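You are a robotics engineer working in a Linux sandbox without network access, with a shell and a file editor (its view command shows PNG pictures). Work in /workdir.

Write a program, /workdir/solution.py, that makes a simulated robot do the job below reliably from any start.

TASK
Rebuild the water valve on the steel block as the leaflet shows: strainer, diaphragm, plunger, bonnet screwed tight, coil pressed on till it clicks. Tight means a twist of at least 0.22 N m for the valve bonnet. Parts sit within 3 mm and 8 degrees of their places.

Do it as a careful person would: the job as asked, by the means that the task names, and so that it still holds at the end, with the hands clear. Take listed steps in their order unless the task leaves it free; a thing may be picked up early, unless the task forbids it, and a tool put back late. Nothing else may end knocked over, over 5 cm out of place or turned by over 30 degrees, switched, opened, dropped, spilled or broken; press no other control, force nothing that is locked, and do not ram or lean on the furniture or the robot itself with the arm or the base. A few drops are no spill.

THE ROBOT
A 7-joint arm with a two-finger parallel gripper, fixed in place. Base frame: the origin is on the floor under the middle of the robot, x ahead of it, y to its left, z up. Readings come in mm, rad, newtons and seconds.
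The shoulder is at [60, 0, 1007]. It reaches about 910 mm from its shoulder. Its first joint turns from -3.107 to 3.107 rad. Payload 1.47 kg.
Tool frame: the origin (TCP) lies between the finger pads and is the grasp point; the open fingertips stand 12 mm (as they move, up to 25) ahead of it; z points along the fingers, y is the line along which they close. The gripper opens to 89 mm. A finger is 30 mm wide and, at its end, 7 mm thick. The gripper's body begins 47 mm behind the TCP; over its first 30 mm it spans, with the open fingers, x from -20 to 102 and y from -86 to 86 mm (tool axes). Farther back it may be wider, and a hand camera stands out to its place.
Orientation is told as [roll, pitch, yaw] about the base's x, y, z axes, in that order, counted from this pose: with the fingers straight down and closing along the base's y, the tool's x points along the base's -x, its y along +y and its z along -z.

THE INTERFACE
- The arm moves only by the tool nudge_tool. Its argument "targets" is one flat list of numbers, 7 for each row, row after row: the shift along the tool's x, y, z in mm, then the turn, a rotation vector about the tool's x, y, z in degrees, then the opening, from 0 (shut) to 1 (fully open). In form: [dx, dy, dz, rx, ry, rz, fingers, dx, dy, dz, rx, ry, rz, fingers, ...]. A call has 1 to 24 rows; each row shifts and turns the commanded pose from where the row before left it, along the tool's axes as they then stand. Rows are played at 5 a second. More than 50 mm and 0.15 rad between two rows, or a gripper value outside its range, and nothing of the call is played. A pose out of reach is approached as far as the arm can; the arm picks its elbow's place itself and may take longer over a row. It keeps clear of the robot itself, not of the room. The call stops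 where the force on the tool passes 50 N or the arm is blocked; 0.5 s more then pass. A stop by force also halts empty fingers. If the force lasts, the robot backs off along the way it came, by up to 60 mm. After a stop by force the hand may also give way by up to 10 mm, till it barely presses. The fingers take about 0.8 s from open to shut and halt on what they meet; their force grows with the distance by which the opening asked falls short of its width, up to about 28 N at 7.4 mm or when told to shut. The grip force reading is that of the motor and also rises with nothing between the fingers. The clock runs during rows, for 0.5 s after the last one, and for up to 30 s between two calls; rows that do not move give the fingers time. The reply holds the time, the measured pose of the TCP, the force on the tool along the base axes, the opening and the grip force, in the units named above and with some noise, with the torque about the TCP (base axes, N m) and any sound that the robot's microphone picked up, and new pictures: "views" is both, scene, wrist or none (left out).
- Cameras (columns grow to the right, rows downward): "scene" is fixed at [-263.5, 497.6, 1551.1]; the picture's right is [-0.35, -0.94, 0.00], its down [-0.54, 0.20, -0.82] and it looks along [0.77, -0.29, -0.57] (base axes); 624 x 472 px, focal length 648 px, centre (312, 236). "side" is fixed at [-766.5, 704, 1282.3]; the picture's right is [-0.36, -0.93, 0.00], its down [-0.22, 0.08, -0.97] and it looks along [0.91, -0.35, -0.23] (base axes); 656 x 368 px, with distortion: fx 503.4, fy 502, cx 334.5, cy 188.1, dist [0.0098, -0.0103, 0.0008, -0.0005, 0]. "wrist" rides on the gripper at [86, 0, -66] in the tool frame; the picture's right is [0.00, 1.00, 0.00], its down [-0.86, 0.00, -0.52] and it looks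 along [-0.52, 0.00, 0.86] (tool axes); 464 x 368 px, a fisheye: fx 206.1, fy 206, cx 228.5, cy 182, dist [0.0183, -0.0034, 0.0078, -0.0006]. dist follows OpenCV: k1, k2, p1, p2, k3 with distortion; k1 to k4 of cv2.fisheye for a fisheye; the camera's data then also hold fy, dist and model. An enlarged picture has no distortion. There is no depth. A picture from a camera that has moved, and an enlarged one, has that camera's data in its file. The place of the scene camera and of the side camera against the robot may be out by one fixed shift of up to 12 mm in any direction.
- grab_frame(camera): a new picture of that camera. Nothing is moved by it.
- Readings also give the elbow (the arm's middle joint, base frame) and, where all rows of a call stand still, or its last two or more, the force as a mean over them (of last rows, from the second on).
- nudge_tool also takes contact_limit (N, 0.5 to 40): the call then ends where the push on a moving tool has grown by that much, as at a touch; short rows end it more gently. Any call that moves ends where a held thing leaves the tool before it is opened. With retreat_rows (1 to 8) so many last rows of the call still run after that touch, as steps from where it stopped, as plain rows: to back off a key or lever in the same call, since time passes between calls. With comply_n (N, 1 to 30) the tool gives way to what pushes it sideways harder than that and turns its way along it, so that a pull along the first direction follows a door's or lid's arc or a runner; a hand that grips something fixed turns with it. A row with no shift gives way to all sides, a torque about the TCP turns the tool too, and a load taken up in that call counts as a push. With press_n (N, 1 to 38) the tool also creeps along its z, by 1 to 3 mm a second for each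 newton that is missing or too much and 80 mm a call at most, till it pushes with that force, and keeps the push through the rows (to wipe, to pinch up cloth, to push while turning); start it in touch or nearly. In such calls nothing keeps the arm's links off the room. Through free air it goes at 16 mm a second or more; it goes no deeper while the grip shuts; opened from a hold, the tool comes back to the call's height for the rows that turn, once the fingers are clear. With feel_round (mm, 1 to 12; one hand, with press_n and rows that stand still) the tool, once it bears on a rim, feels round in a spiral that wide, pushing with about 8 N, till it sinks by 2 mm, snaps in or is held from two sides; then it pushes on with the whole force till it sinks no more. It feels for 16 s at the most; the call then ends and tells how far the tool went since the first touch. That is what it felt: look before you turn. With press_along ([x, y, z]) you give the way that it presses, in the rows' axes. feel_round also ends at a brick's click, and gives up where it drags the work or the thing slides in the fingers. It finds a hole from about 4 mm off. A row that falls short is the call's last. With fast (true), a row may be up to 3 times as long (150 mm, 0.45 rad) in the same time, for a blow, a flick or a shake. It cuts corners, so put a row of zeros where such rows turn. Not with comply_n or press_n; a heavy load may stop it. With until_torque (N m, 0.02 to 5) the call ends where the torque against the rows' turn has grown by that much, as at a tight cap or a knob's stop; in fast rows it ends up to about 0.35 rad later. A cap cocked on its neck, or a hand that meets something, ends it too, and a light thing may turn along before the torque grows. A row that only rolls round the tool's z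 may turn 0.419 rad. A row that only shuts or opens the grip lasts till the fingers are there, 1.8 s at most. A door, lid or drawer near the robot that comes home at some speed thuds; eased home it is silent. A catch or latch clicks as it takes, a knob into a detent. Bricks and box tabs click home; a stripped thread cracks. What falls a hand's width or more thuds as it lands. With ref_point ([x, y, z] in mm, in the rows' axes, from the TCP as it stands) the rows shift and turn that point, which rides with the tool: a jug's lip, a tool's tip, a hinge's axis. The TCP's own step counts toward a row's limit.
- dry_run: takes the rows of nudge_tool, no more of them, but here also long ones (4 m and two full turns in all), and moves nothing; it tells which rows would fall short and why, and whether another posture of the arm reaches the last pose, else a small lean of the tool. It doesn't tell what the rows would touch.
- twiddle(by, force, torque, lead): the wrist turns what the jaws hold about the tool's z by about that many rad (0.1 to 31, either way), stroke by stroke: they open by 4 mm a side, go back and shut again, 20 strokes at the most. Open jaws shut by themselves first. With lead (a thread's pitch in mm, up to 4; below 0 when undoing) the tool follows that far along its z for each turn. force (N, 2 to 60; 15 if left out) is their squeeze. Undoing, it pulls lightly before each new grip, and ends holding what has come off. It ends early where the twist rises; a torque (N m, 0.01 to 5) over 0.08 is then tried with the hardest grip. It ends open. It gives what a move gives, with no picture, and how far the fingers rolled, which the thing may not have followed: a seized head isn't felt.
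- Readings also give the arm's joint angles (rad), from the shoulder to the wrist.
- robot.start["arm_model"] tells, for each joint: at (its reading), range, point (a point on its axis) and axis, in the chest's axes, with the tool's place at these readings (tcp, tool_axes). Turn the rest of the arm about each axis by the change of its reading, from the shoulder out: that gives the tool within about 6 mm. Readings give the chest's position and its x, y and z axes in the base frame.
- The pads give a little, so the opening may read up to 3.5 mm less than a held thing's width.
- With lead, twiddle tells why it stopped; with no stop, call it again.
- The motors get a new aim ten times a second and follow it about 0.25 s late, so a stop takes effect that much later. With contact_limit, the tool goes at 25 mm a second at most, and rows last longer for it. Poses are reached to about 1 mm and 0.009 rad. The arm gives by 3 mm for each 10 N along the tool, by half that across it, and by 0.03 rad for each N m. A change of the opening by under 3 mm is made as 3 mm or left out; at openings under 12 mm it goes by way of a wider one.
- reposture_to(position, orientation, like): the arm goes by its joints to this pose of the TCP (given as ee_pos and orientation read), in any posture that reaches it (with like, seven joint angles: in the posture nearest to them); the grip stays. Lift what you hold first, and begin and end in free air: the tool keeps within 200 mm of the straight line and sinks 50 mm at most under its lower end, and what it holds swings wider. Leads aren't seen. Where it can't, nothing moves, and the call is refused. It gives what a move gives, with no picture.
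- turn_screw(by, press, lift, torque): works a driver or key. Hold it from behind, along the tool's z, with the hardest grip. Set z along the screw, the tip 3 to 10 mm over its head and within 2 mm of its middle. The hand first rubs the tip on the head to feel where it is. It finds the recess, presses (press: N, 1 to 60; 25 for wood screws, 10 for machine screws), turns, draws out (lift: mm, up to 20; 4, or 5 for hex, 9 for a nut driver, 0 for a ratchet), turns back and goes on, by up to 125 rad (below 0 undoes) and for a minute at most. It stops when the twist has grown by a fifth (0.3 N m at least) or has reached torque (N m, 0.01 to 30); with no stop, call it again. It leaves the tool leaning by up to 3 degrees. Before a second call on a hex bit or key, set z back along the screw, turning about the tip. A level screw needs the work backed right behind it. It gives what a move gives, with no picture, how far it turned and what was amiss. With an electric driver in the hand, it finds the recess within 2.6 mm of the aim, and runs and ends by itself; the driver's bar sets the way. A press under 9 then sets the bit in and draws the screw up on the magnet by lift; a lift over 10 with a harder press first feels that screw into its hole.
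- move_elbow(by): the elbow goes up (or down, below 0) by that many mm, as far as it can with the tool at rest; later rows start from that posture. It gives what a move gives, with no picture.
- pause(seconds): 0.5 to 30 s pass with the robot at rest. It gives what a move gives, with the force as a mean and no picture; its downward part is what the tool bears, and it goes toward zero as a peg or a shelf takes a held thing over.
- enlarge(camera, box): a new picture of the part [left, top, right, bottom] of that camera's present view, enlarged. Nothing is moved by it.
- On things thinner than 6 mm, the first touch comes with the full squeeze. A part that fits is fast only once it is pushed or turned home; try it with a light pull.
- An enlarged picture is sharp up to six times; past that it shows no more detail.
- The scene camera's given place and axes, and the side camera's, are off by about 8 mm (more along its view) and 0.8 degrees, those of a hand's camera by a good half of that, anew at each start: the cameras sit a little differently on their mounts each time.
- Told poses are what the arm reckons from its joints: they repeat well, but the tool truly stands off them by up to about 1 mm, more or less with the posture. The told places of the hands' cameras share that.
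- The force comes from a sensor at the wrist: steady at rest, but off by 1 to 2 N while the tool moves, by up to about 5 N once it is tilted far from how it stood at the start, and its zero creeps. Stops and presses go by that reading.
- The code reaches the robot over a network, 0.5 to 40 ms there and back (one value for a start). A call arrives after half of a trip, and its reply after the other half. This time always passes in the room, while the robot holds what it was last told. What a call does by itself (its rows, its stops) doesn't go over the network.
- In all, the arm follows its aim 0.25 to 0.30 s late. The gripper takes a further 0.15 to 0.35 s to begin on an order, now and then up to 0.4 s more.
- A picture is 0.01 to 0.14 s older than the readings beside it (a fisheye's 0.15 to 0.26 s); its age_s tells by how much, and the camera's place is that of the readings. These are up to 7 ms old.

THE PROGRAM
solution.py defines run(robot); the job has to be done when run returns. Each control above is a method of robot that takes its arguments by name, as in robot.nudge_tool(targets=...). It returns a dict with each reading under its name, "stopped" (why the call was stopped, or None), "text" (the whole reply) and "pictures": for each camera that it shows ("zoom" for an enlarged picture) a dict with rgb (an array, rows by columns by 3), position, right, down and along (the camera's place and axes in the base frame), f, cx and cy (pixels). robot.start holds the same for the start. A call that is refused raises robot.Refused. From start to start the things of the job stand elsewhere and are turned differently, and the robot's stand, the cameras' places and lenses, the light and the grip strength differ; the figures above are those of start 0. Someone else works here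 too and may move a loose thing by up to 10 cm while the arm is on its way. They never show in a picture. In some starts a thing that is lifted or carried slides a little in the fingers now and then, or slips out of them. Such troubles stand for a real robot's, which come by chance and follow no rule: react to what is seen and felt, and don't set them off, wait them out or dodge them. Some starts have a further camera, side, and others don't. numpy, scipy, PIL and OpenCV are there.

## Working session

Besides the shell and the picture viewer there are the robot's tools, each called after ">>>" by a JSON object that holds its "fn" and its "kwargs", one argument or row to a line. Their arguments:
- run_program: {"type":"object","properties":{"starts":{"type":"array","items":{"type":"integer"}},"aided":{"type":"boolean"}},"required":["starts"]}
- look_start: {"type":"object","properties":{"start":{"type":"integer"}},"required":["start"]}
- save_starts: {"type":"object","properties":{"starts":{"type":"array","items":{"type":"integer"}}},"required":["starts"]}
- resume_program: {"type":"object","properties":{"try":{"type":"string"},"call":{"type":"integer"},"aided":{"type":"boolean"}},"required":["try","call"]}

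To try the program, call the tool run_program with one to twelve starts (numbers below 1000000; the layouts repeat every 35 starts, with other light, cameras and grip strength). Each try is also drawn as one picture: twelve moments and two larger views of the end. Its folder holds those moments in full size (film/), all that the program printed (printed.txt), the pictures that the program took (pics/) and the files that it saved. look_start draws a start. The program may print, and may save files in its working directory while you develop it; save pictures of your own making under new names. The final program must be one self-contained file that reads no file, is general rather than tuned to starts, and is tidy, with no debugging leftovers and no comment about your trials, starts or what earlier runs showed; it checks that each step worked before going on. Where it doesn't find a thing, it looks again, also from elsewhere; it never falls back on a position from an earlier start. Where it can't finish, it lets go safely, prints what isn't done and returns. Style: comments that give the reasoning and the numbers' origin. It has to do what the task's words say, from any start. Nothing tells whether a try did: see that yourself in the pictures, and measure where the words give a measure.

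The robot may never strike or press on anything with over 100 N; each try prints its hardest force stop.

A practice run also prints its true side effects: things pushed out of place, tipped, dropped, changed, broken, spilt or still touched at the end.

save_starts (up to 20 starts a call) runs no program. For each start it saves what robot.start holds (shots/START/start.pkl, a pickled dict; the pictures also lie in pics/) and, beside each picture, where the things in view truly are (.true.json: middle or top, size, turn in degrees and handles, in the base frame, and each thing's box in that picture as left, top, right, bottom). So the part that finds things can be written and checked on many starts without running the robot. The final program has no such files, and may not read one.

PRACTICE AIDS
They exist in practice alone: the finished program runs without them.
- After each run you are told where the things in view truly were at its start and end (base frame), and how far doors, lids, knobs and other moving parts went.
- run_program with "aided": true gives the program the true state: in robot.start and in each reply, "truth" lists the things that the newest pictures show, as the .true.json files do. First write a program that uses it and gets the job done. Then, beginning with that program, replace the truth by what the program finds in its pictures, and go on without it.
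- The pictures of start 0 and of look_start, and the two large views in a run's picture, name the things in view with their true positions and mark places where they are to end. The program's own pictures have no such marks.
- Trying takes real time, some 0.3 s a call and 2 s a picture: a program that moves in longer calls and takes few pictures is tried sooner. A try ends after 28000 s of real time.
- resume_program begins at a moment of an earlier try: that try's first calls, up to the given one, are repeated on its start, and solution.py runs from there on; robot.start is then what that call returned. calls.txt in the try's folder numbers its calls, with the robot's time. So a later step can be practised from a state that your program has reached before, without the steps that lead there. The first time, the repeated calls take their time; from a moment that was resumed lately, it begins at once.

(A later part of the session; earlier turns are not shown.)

View /workdir/v/twist.png

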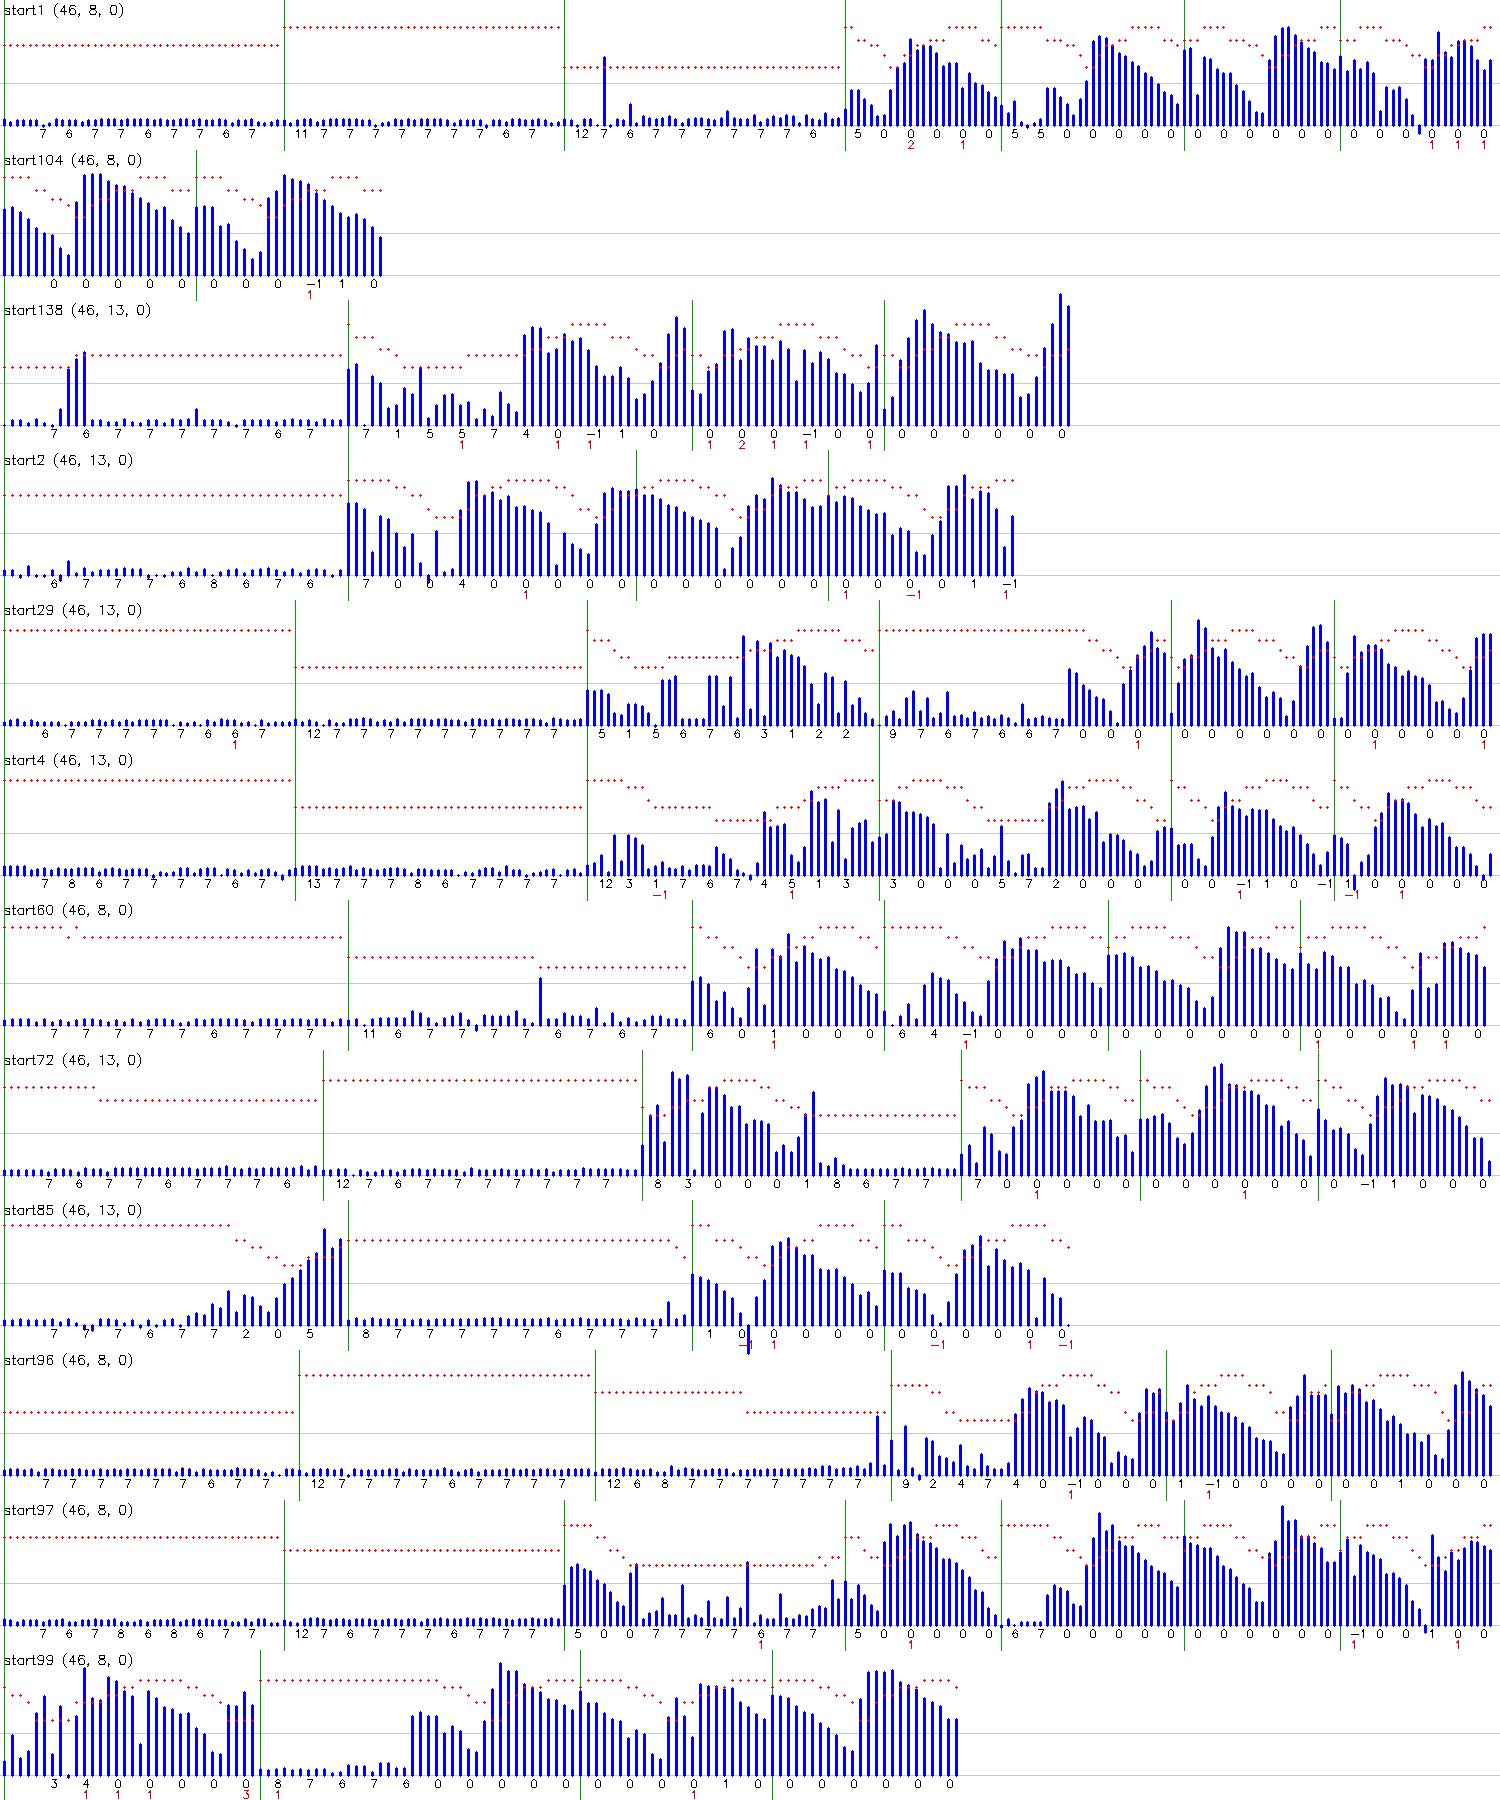

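```bash
cd /workdir; for s in 99 104; do echo == $s; sed -n '/arc bonnet/,/recover/p' runs/041_start$s/dbg.txt | grep -v track_body | cut -c1-190 | head -40; done; echo == 29;  sed -n '/arc bonnet/,/recover/p' runs/041_start29/dbg.txt | grep -v track_body | cut -c1-190; echo == 97; head -12 runs/041_start97/dbg.txt | cut -c1-200
```

```text
== 99
  [225s pic 63 cpu 0.3] arc bonnet 41
  [232s pic 65 cpu 0.1] read_bonnet bonnet z 51.00 ribs 5.8 sh 0.75 TRUE [695.0, 222.0, 829.0] y162.0 t0 body y130.0
  [238s pic 67 cpu 0.1] read_bonnet bonnet z 50.75 ribs 6.2 sh 0.78 TRUE [695.0, 222.0, 829.0] y162.0 t0 body y130.0
  [260s pic 69 cpu 0.1] read_bonnet bonnet z 48.96 ribs 3.9 sh 0.78 TRUE [695.0, 222.0, 827.0] y-128.0 t0 body y130.0
  [282s pic 71 cpu 0.1] read_bonnet bonnet z 46.94 ribs 1.0 sh 0.72 TRUE [695.0, 222.0, 825.0] y-59.0 t0 body y130.0
  [304s pic 73 cpu 0.1] read_bonnet bonnet z 44.53 ribs -1.9 sh 0.69 TRUE [695.0, 221.0, 823.0] y11.0 t0 body y130.0
  [312s pic 75 cpu 0.1] read_bonnet bonnet z 44.42 ribs 0.1 sh 0.72 TRUE [695.0, 221.0, 823.0] y-42.0 t0 body y130.0
  [318s pic 77 cpu 0.1] read_bonnet bonnet z 44.14 ribs 6.3 sh 0.74 TRUE [695.0, 222.0, 823.0] y-71.0 t0 body y130.0
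  [323s pic 79 cpu 0.1] read_bonnet bonnet z 44.29 ribs -0.8 sh 0.69 TRUE [695.0, 222.0, 823.0] y-78.0 t0 body y130.0
  [326s pic 81 cpu 0.1] read_bonnet bonnet z 44.08 ribs -7.4 sh 0.73 TRUE [695.0, 222.0, 823.0] y-85.0 t0 body y130.0
  [329s pic 83 cpu 0.1] read_bonnet bonnet z 44.10 ribs 6.3 sh 0.68 TRUE [695.0, 222.0, 823.0] y-92.0 t0 body y130.0
  [332s pic 85 cpu 0.1] read_bonnet bonnet z 43.94 ribs -5.2 sh 0.70 TRUE [695.0, 222.0, 823.0] y-99.0 t0 body y130.0
  [336s pic 87 cpu 0.1] read_bonnet bonnet z 43.96 ribs -6.4 sh 0.63 TRUE [695.0, 222.0, 823.0] y-106.0 t0 body y130.0
  [339s pic 89 cpu 0.1] read_bonnet bonnet z 43.94 ribs 8.4 sh 0.65 TRUE [695.0, 222.0, 823.0] y-113.0 t0 body y130.0
  [342s pic 91 cpu 0.1] read_bonnet bonnet z 44.05 ribs 1.7 sh 0.69 TRUE [695.0, 222.0, 822.0] y-119.0 t0 body y130.0
  [345s pic 93 cpu 0.1] read_bonnet bonnet z 43.73 ribs -5.0 sh 0.68 TRUE [695.0, 222.0, 822.0] y-126.0 t0 body y130.0
  [348s pic 95 cpu 0.1] read_bonnet bonnet z 43.85 ribs 6.9 sh 0.70 TRUE [695.0, 222.0, 822.0] y-133.0 t0 body y130.0
  [351s pic 97 cpu 0.1] read_bonnet bonnet z 43.91 ribs 0.1 sh 0.71 TRUE [695.0, 222.0, 822.0] y-140.0 t0 body y130.0
  [358s pic 99 cpu 0.1] read_bonnet bonnet z 43.80 ribs 4.1 sh 0.79 TRUE [695.0, 222.0, 822.0] y-145.0 t0 body y130.0
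  [363s pic 101 cpu 0.1] read_bonnet bonnet z 43.73 ribs -2.4 sh 0.72 TRUE [695.0, 222.0, 822.0] y-152.0 t0 body y130.0
  [366s pic 103 cpu 0.1] read_bonnet bonnet z 43.72 ribs 8.0 sh 0.69 TRUE [695.0, 222.0, 822.0] y-159.0 t0 body y130.0
  [369s pic 105 cpu 0.1] read_bonnet bonnet z 43.73 ribs 2.5 sh 0.70 TRUE [695.0, 222.0, 822.0] y-166.0 t0 body y130.0
  [372s pic 107 cpu 0.1] read_bonnet bonnet z 43.65 ribs -4.9 sh 0.66 TRUE [695.0, 222.0, 822.0] y-172.0 t0 body y130.0
  [375s pic 109 cpu 0.1] read_bonnet bonnet z 43.35 ribs -8.3 sh 0.61 TRUE [695.0, 222.0, 822.0] y-180.0 t0 body y130.0
  [378s pic 111 cpu 0.1] read_bonnet bonnet z 43.50 ribs -1.0 sh 0.60 TRUE [695.0, 222.0, 822.0] y174.0 t0 body y130.0
  [381s pic 113 cpu 0.1] read_bonnet bonnet z 43.41 ribs 0.5 sh 0.69 TRUE [695.0, 222.0, 822.0] y167.0 t0 body y130.0
  [385s pic 115 cpu 0.1] read_bonnet bonnet z 43.52 ribs -6.2 sh 0.74 TRUE [695.0, 222.0, 822.0] y160.0 t0 body y130.0
  [388s pic 117 cpu 0.1] read_bonnet bonnet z 43.55 ribs 5.9 sh 0.67 TRUE [695.0, 222.0, 822.0] y153.0 t0 body y130.0
  [391s pic 119 cpu 0.1] read_bonnet bonnet z 42.97 ribs -1.6 sh 0.73 TRUE [695.0, 222.0, 822.0] y146.0 t0 body y130.0
  [398s pic 121 cpu 0.1] read_bonnet bonnet z 43.42 ribs 3.1 sh 0.76 TRUE [695.0, 222.0, 822.0] y141.0 t0 body y130.0
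  [404s pic 123 cpu 0.1] read_bonnet bonnet z 43.18 ribs 1.1 sh 0.71 TRUE [695.0, 221.0, 822.0] y140.0 t0 body y130.0
  [407s pic 125 cpu 0.1] read_bonnet bonnet z 43.42 ribs 1.2 sh 0.70 TRUE [695.0, 221.0, 822.0] y140.0 t0 body y130.0
  [410s pic 127 cpu 0.1] read_bonnet bonnet z 43.33 ribs -0.7 sh 0.75 TRUE [695.0, 222.0, 822.0] y136.0 t0 body y128.0
  [414s pic 129 cpu 0.1] read_bonnet bonnet z 43.19 ribs -2.7 sh 0.72 TRUE [695.0, 222.0, 822.0] y134.0 t0 body y127.0
  [417s pic 131 cpu 0.1] read_bonnet bonnet z 43.14 ribs -1.4 sh 0.71 TRUE [695.0, 222.0, 822.0] y134.0 t0 body y127.0
  [420s pic 133 cpu 0.1] read_bonnet bonnet z 43.35 ribs 8.4 sh 0.61 TRUE [695.0, 222.0, 822.0] y134.0 t0 body y127.0
  [423s pic 135 cpu 0.1] read_bonnet bonnet z 43.33 ribs 6.8 sh 0.66 TRUE [695.0, 222.0, 822.0] y134.0 t0 body y127.0
  [426s pic 137 cpu 0.1] read_bonnet bonnet z 43.33 ribs 2.2 sh 0.76 TRUE [695.0, 222.0, 822.0] y129.0 t0 body y127.0
  [429s pic 139 cpu 0.1] read_bonnet bonnet z 42.99 ribs -1.5 sh 0.72 TRUE [695.0, 223.0, 822.0] y123.0 t0 body y125.0
  [432s pic 141 cpu 0.1] read_bonnet bonnet z 43.20 ribs -5.1 sh 0.74 TRUE [695.0, 222.0, 822.0] y118.0 t0 body y124.0
== 104
  [301s pic 80 cpu 0.3] arc bonnet 23
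  [307s pic 82 cpu 0.2] read_bonnet bonnet z 51.45 ribs 5.4 sh 0.76 TRUE [737.0, 235.0, 829.0] y-112.0 t0 body y62.0
  [314s pic 84 cpu 0.1] read_bonnet bonnet z 51.45 ribs 5.5 sh 0.76 TRUE [737.0, 235.0, 829.0] y-112.0 t0 body y62.0
  [328s pic 86 cpu 0.1] read_bonnet bonnet z 50.27 ribs -7.8 sh 0.79 TRUE [737.0, 235.0, 828.0] y91.0 t0 body y62.0
  [343s pic 88 cpu 0.1] read_bonnet bonnet z 49.17 ribs -2.0 sh 0.69 TRUE [737.0, 235.0, 827.0] y-66.0 t0 body y62.0
  [358s pic 90 cpu 0.1] read_bonnet bonnet z 48.31 ribs 2.9 sh 0.80 TRUE [737.0, 235.0, 826.0] y138.0 t0 body y62.0
  [372s pic 92 cpu 0.1] read_bonnet bonnet z 47.13 ribs 8.8 sh 0.69 TRUE [737.0, 235.0, 825.0] y-19.0 t0 body y62.0
  [387s pic 94 cpu 0.1] read_bonnet bonnet z 45.83 ribs -4.5 sh 0.74 TRUE [737.0, 235.0, 824.0] y-176.0 t0 body y62.0
  [400s pic 96 cpu 0.1] read_bonnet bonnet z 44.73 ribs 1.1 sh 0.66 TRUE [737.0, 235.0, 823.0] y28.0 t0 body y62.0
  [410s pic 98 cpu 0.1] read_bonnet bonnet z 44.36 ribs 9.0 sh 0.75 TRUE [737.0, 235.0, 822.0] y-54.0 t0 body y62.0
  [417s pic 100 cpu 0.1] read_bonnet bonnet z 43.91 ribs 4.5 sh 0.77 TRUE [737.0, 235.0, 822.0] y-77.0 t0 body y62.0
  [422s pic 102 cpu 0.1] read_bonnet bonnet z 44.34 ribs -1.6 sh 0.72 TRUE [737.0, 235.0, 822.0] y-83.0 t0 body y62.0
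  [425s pic 104 cpu 0.1] read_bonnet bonnet z 43.94 ribs 8.8 sh 0.71 TRUE [737.0, 235.0, 822.0] y-90.0 t0 body y62.0
  [428s pic 106 cpu 0.1] read_bonnet bonnet z 44.13 ribs 1.9 sh 0.75 TRUE [737.0, 235.0, 822.0] y-97.0 t0 body y62.0
  [432s pic 108 cpu 0.1] read_bonnet bonnet z 44.07 ribs -4.6 sh 0.61 TRUE [737.0, 235.0, 822.0] y-104.0 t0 body y62.0
  [435s pic 110 cpu 0.1] read_bonnet bonnet z 43.97 ribs 7.0 sh 0.69 TRUE [737.0, 235.0, 822.0] y-111.0 t0 body y62.0
  [438s pic 112 cpu 0.1] read_bonnet bonnet z 44.03 ribs -2.1 sh 0.70 TRUE [737.0, 235.0, 822.0] y-118.0 t0 body y62.0
  [441s pic 114 cpu 0.1] read_bonnet bonnet z 44.08 ribs -7.8 sh 0.68 TRUE [737.0, 235.0, 822.0] y-124.0 t0 body y62.0
  [444s pic 116 cpu 0.2] read_bonnet bonnet z 44.05 ribs 1.8 sh 0.73 TRUE [737.0, 235.0, 822.0] y-131.0 t0 body y62.0
  [448s pic 118 cpu 0.1] read_bonnet bonnet z 43.92 ribs -3.5 sh 0.76 TRUE [737.0, 235.0, 822.0] y-138.0 t0 body y62.0
  [451s pic 120 cpu 0.1] read_bonnet bonnet z 43.93 ribs -2.7 sh 0.71 TRUE [737.0, 235.0, 822.0] y-145.0 t0 body y62.0
  [458s pic 122 cpu 0.1] read_bonnet bonnet z 43.74 ribs 3.3 sh 0.75 TRUE [737.0, 235.0, 822.0] y-150.0 t0 body y62.0
  [464s pic 124 cpu 0.1] read_bonnet bonnet z 43.96 ribs 2.2 sh 0.72 TRUE [736.0, 235.0, 822.0] y-151.0 t0 body y62.0
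  [467s pic 126 cpu 0.1] read_bonnet bonnet z 44.01 ribs 2.2 sh 0.67 TRUE [736.0, 235.0, 822.0] y-151.0 t0 body y62.0
  [470s pic 128 cpu 0.1] read_bonnet bonnet z 43.95 ribs 0.9 sh 0.70 TRUE [736.0, 235.0, 822.0] y-152.0 t0 body y62.0
  [473s pic 130 cpu 0.1] read_bonnet bonnet z 43.72 ribs -4.5 sh 0.70 TRUE [736.0, 235.0, 822.0] y-158.0 t0 body y62.0
  [476s pic 132 cpu 0.1] read_bonnet bonnet z 43.68 ribs 8.1 sh 0.62 TRUE [736.0, 235.0, 822.0] y-165.0 t0 body y62.0
  [480s pic 134 cpu 0.1] read_bonnet bonnet z 43.64 ribs -0.9 sh 0.66 TRUE [736.0, 234.0, 822.0] y-171.0 t0 body y62.0
  [483s pic 136 cpu 0.2] read_bonnet bonnet z 43.94 ribs -1.0 sh 0.69 TRUE [736.0, 234.0, 822.0] y-173.0 t0 body y61.0
  [486s pic 138 cpu 0.2] read_bonnet bonnet z 43.90 ribs -4.5 sh 0.64 TRUE [736.0, 234.0, 822.0] y-173.0 t0 body y61.0
  [490s pic 140 cpu 0.1] read_bonnet bonnet z 43.93 ribs -3.5 sh 0.76 TRUE [736.0, 234.0, 822.0] y-173.0 t0 body y61.0
  [493s pic 142 cpu 0.1] read_bonnet bonnet z 44.13 ribs -4.9 sh 0.68 TRUE [736.0, 234.0, 822.0] y-173.0 t0 body y61.0
  [500s pic 144 cpu 0.1] read_bonnet bonnet z 43.73 ribs -1.4 sh 0.78 TRUE [736.0, 234.0, 822.0] y-174.0 t0 body y61.0
  [505s pic 146 cpu 0.1] read_bonnet bonnet z 43.61 ribs -7.4 sh 0.66 TRUE [736.0, 235.0, 821.0] y180.0 t0 body y61.0
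  [508s pic 148 cpu 0.1] read_bonnet bonnet z 43.35 ribs 3.2 sh 0.64 TRUE [736.0, 235.0, 821.0] y173.0 t0 body y61.0
  [512s pic 150 cpu 0.1] read_bonnet bonnet z 43.47 ribs -3.5 sh 0.68 TRUE [736.0, 235.0, 821.0] y166.0 t0 body y61.0
  [515s pic 152 cpu 0.1] read_bonnet bonnet z 43.57 ribs 7.7 sh 0.65 TRUE [736.0, 235.0, 821.0] y159.0 t0 body y61.0
  [518s pic 154 cpu 0.1] read_bonnet bonnet z 43.58 ribs 0.1 sh 0.60 TRUE [736.0, 235.0, 821.0] y153.0 t0 body y61.0
  [521s pic 156 cpu 0.1] read_bonnet bonnet z 43.39 ribs -5.8 sh 0.64 TRUE [736.0, 235.0, 821.0] y145.0 t0 body y61.0
  [525s pic 158 cpu 0.1] read_bonnet bonnet z 43.36 ribs 4.7 sh 0.64 TRUE [736.0, 235.0, 821.0] y139.0 t0 body y61.0
== 29
  [271s pic 72 cpu 0.3] arc bonnet 41
  [284s pic 74 cpu 0.1] read_bonnet bonnet z 51.11 ribs 2.2 sh 0.80 TRUE [695.0, 222.0, 829.0] y176.0 t0 body y130.0
  [289s pic 76 cpu 0.1] read_bonnet bonnet z 51.09 ribs 2.0 sh 0.78 TRUE [695.0, 222.0, 829.0] y176.0 t0 body y130.0
  [312s pic 78 cpu 0.1] read_bonnet bonnet z 48.92 ribs -0.8 sh 0.81 TRUE [695.0, 222.0, 827.0] y-114.0 t0 body y130.0
  [335s pic 80 cpu 0.1] read_bonnet bonnet z 46.93 ribs -3.6 sh 0.78 TRUE [695.0, 222.0, 825.0] y-45.0 t0 body y130.0
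      [338] nudge_tool stopped: stopped in row 1: the held thing left the tool; the commanded pose is  F=[-2.9, -3.1, 2.2] T=[-0.02, 0.03, -0.02]
screw the bonnet tight: the fingers did not get the bonnet
      move: gap [0.78 2.21 0.6 ] [-0.11  0.   -0.  ] q [ 0.15  0.84  0.34  1.06 -0.26  1.28 -2.48] dq [ 0.  0.  0.  0. -0. -0.  0.]
  [342s pic 80 cpu 0.0] recover 
  [342s pic 80 cpu 0.3] arc bonnet 41
  [345s pic 82 cpu 0.1] read_bonnet bonnet z 46.92 ribs -3.0 sh 0.86 TRUE [695.0, 222.0, 825.0] y-44.0 t0 body y130.0
  [351s pic 84 cpu 0.1] read_bonnet bonnet z 46.97 ribs -2.6 sh 0.78 TRUE [695.0, 222.0, 825.0] y-44.0 t0 body y130.0
  [373s pic 86 cpu 0.1] read_bonnet bonnet z 44.88 ribs -5.9 sh 0.79 TRUE [695.0, 222.0, 823.0] y26.0 t0 body y130.0
  [384s pic 88 cpu 0.1] read_bonnet bonnet z 44.32 ribs 5.5 sh 0.79 TRUE [695.0, 222.0, 823.0] y-72.0 t0 body y130.0
  [389s pic 90 cpu 0.1] read_bonnet bonnet z 44.07 ribs -0.7 sh 0.79 TRUE [695.0, 222.0, 823.0] y-79.0 t0 body y130.0
  [392s pic 92 cpu 0.1] read_bonnet bonnet z 44.26 ribs -7.9 sh 0.74 TRUE [695.0, 222.0, 823.0] y-85.0 t0 body y130.0
  [395s pic 94 cpu 0.1] read_bonnet bonnet z 44.09 ribs 4.1 sh 0.70 TRUE [695.0, 222.0, 823.0] y-92.0 t0 body y130.0
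  [398s pic 96 cpu 0.1] read_bonnet bonnet z 44.11 ribs -2.4 sh 0.74 TRUE [695.0, 222.0, 823.0] y-99.0 t0 body y130.0
  [401s pic 98 cpu 0.1] read_bonnet bonnet z 44.11 ribs -8.7 sh 0.72 TRUE [695.0, 222.0, 822.0] y-106.0 t0 body y130.0
  [404s pic 100 cpu 0.1] read_bonnet bonnet z 44.17 ribs 4.9 sh 0.66 TRUE [695.0, 222.0, 822.0] y-113.0 t0 body y130.0
  [408s pic 102 cpu 0.1] read_bonnet bonnet z 44.29 ribs 1.5 sh 0.72 TRUE [695.0, 222.0, 822.0] y-120.0 t0 body y130.0
  [411s pic 104 cpu 0.1] read_bonnet bonnet z 43.91 ribs -5.6 sh 0.70 TRUE [695.0, 222.0, 822.0] y-126.0 t0 body y130.0
  [414s pic 106 cpu 0.1] read_bonnet bonnet z 43.90 ribs 6.6 sh 0.71 TRUE [695.0, 222.0, 822.0] y-133.0 t0 body y129.0
  [417s pic 108 cpu 0.2] read_bonnet bonnet z 44.14 ribs -0.8 sh 0.77 TRUE [695.0, 222.0, 822.0] y-140.0 t0 body y129.0
  [424s pic 110 cpu 0.1] read_bonnet bonnet z 43.63 ribs 3.6 sh 0.79 TRUE [695.0, 222.0, 822.0] y-145.0 t0 body y129.0
  [429s pic 112 cpu 0.1] read_bonnet bonnet z 43.57 ribs -2.4 sh 0.77 TRUE [695.0, 222.0, 822.0] y-152.0 t0 body y129.0
  [432s pic 114 cpu 0.1] read_bonnet bonnet z 43.77 ribs 7.5 sh 0.71 TRUE [695.0, 222.0, 822.0] y-159.0 t0 body y129.0
  [435s pic 116 cpu 0.1] read_bonnet bonnet z 43.83 ribs 1.8 sh 0.68 TRUE [695.0, 222.0, 822.0] y-166.0 t0 body y129.0
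  [438s pic 118 cpu 0.1] read_bonnet bonnet z 43.73 ribs -4.5 sh 0.66 TRUE [695.0, 222.0, 822.0] y-173.0 t0 body y129.0
  [441s pic 120 cpu 0.1] read_bonnet bonnet z 43.72 ribs 7.6 sh 0.67 TRUE [695.0, 222.0, 822.0] y180.0 t0 body y129.0
  [444s pic 122 cpu 0.1] read_bonnet bonnet z 43.51 ribs 1.7 sh 0.68 TRUE [695.0, 222.0, 822.0] y173.0 t0 body y129.0
  [447s pic 124 cpu 0.1] read_bonnet bonnet z 43.45 ribs 0.5 sh 0.71 TRUE [695.0, 222.0, 822.0] y166.0 t0 body y129.0
  [450s pic 126 cpu 0.1] read_bonnet bonnet z 43.46 ribs -6.3 sh 0.67 TRUE [695.0, 222.0, 822.0] y159.0 t0 body y129.0
  [453s pic 128 cpu 0.1] read_bonnet bonnet z 43.52 ribs 4.5 sh 0.77 TRUE [695.0, 222.0, 822.0] y152.0 t0 body y129.0
  [456s pic 130 cpu 0.1] read_bonnet bonnet z 43.37 ribs -2.1 sh 0.75 TRUE [695.0, 222.0, 822.0] y145.0 t0 body y129.0
  [463s pic 132 cpu 0.1] read_bonnet bonnet z 43.55 ribs 2.0 sh 0.80 TRUE [695.0, 222.0, 822.0] y141.0 t0 body y129.0
  [468s pic 134 cpu 0.1] read_bonnet bonnet z 43.33 ribs 1.7 sh 0.77 TRUE [695.0, 222.0, 822.0] y140.0 t0 body y129.0
  [471s pic 136 cpu 0.1] read_bonnet bonnet z 43.26 ribs 0.4 sh 0.72 TRUE [695.0, 222.0, 822.0] y139.0 t0 body y129.0
  [474s pic 138 cpu 0.1] read_bonnet bonnet z 43.54 ribs -5.8 sh 0.75 TRUE [695.0, 222.0, 822.0] y134.0 t0 body y129.0
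  [477s pic 140 cpu 0.1] read_bonnet bonnet z 43.19 ribs 6.5 sh 0.73 TRUE [695.0, 222.0, 822.0] y128.0 t0 body y129.0
  [480s pic 142 cpu 0.1] read_bonnet bonnet z 43.10 ribs 1.1 sh 0.64 TRUE [695.0, 222.0, 822.0] y121.0 t0 body y129.0
  [484s pic 144 cpu 0.1] read_bonnet bonnet z 43.58 ribs -0.6 sh 0.65 TRUE [695.0, 222.0, 822.0] y115.0 t0 body y129.0
  [487s pic 146 cpu 0.2] read_bonnet bonnet z 43.45 ribs -1.5 sh 0.72 TRUE [695.0, 223.0, 822.0] y112.0 t0 body y129.0
  [490s pic 148 cpu 0.1] read_bonnet bonnet z 43.72 ribs -0.9 sh 0.76 TRUE [695.0, 223.0, 822.0] y111.0 t0 body y129.0
  [493s pic 150 cpu 0.1] read_bonnet bonnet z 43.57 ribs -2.9 sh 0.67 TRUE [695.0, 223.0, 822.0] y109.0 t0 body y129.0
  [496s pic 152 cpu 0.1] read_bonnet bonnet z 43.17 ribs -4.2 sh 0.79 TRUE [695.0, 223.0, 821.0] y107.0 t0 body y129.0
  [502s pic 154 cpu 0.1] read_bonnet bonnet z 43.69 ribs 2.1 sh 0.73 TRUE [695.0, 223.0, 822.0] y104.0 t0 body y129.0
  [507s pic 156 cpu 0.1] read_bonnet bonnet z 42.94 ribs -4.4 sh 0.79 TRUE [695.0, 223.0, 821.0] y98.0 t0 body y129.0
  [511s pic 158 cpu 0.1] read_bonnet bonnet z 42.97 ribs 7.7 sh 0.74 TRUE [695.0, 223.0, 821.0] y91.0 t0 body y129.0
  [514s pic 160 cpu 0.1] read_bonnet bonnet z 42.98 ribs 0.9 sh 0.75 TRUE [695.0, 223.0, 821.0] y85.0 t0 body y129.0
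  [517s pic 162 cpu 0.1] read_bonnet bonnet z 42.85 ribs -4.6 sh 0.75 TRUE [695.0, 223.0, 821.0] y78.0 t0 body y129.0
  [520s pic 164 cpu 0.1] read_bonnet bonnet z 42.71 ribs 7.6 sh 0.68 TRUE [695.0, 223.0, 821.0] y72.0 t0 body y129.0
  [523s pic 166 cpu 0.1] read_bonnet bonnet z 42.82 ribs 8.7 sh 0.66 TRUE [695.0, 223.0, 821.0] y66.0 t0 body y129.0
  [526s pic 168 cpu 0.1] read_bonnet bonnet z 42.90 ribs 0.4 sh 0.74 TRUE [695.0, 223.0, 821.0] y59.0 t0 body y129.0
  [529s pic 170 cpu 0.1] read_bonnet bonnet z 43.12 ribs 1.0 sh 0.72 TRUE [695.0, 223.0, 821.0] y59.0 t0 body y129.0
  [532s pic 172 cpu 0.1] read_bonnet bonnet z 43.23 ribs 1.5 sh 0.73 TRUE [695.0, 223.0, 821.0] y59.0 t0 body y129.0
  [535s pic 174 cpu 0.1] read_bonnet bonnet z 43.02 ribs 1.2 sh 0.77 TRUE [695.0, 223.0, 821.0] y58.0 t0 body y128.0
  [542s pic 176 cpu 0.1] read_bonnet bonnet z 42.98 ribs -6.8 sh 0.81 TRUE [695.0, 223.0, 822.0] y58.0 t0 body y128.0
  [547s pic 178 cpu 0.1] read_bonnet bonnet z 42.63 ribs -7.5 sh 0.77 TRUE [695.0, 223.0, 821.0] y58.0 t0 body y128.0
  [550s pic 180 cpu 0.1] read_bonnet bonnet z 42.76 ribs -7.3 sh 0.74 TRUE [695.0, 223.0, 821.0] y58.0 t0 body y128.0
  [554s pic 182 cpu 0.1] read_bonnet bonnet z 42.89 ribs -7.6 sh 0.66 TRUE [695.0, 223.0, 821.0] y58.0 t0 body y128.0
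  [557s pic 184 cpu 0.1] read_bonnet bonnet z 42.57 ribs -6.0 sh 0.71 TRUE [695.0, 223.0, 821.0] y58.0 t0 body y128.0
  [560s pic 186 cpu 0.1] read_bonnet bonnet z 43.00 ribs -4.0 sh 0.63 TRUE [695.0, 223.0, 821.0] y58.0 t0 body y128.0
  [563s pic 188 cpu 0.1] read_bonnet bonnet z 42.95 ribs -0.4 sh 0.68 TRUE [695.0, 224.0, 821.0] y58.0 t0 body y128.0
  [567s pic 190 cpu 0.2] read_bonnet bonnet z 43.37 ribs -6.6 sh 0.81 TRUE [695.0, 224.0, 822.0] y58.0 t0 body y128.0
  [572s pic 192 cpu 0.1] read_bonnet bonnet z 42.56 ribs -7.3 sh 0.77 TRUE [695.0, 224.0, 821.0] y58.0 t0 body y128.0
  [575s pic 194 cpu 0.1] read_bonnet bonnet z 42.97 ribs -7.4 sh 0.76 TRUE [695.0, 224.0, 821.0] y57.0 t0 body y127.0
  [578s pic 196 cpu 0.1] read_bonnet bonnet z 43.53 ribs -6.6 sh 0.72 TRUE [695.0, 225.0, 822.0] y57.0 t0 body y127.0
  [581s pic 198 cpu 0.1] read_bonnet bonnet z 43.45 ribs -6.7 sh 0.73 TRUE [695.0, 225.0, 822.0] y57.0 t0 body y127.0
  [584s pic 200 cpu 0.1] read_bonnet bonnet z 42.94 ribs -4.6 sh 0.66 TRUE [694.0, 225.0, 821.0] y57.0 t0 body y127.0
  [587s pic 202 cpu 0.1] read_bonnet bonnet z 43.26 ribs 0.8 sh 0.66 TRUE [694.0, 225.0, 822.0] y56.0 t0 body y126.0
  [591s pic 204 cpu 0.1] read_bonnet bonnet z 43.64 ribs -6.9 sh 0.81 TRUE [694.0, 225.0, 822.0] y56.0 t0 body y126.0
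END 616.0
  [595s pic 204 cpu 0.0] recover 
== 97
  [1s pic 0 cpu 0.1] locate_board [441.3  234.39 748.52] y0.0 t0.0TRUE [445.0, 230.0, 757.0] y-180.0 t0
  [14s pic 4 cpu 0.6] map_obstacles [648.52  88.16 747.43] y173.8 t59.9 w445 clutter 0 TRUE [635.0, -16.0, 883.0] y175.0 t0
  [27s pic 5 cpu 10.3] find_body [670.65 189.01 759.22] y-5.8 t0.0TRUE [669.0, 195.0, 778.0] y-6.0 t0
find the valve and the parts: there are too few clear views of the valve
  [30s pic 5 cpu 0.0] recover 
  [44s pic 9 cpu 0.5] map_obstacles [638.19 103.18 745.85] y174.6 t59.7 w420 clutter 0 TRUE [635.0, -16.0, 883.0] y175.0 t0
  [56s pic 10 cpu 9.5] find_body [669.08 203.23 757.88] y-5.7 t0.0TRUE [669.0, 195.0, 778.0] y-6.0 t0
  [79s pic 16 cpu 1.2] calibrate [669.6  195.43 750.71] y-6.3 t0.0 mend [-5.5   0.45  8.69] [-0.19  0.2   0.78]
  [79s pic 16 cpu 0.5] map_obstacles [638.41  87.42 750.71] y175.0 t59.7 w433 clutter 3 TRUE [635.0, -16.0, 883.0] y175.0 t0
  [82s pic 18 cpu 0.6] measure coil 0.75 err [0.35 1.05 0.74] y-66.6/-66.0 t0.2/0
  [82s pic 18 cpu 1.1] hunt coil err [0.35 1.05 0.74] y-66.6/-66.0 t0.2/0
  [82s pic 19 cpu 0.1] measure diaphragm 0.94 err [1.17 0.26 0.7 ] y-1.6/180.0 t0.5/0
```

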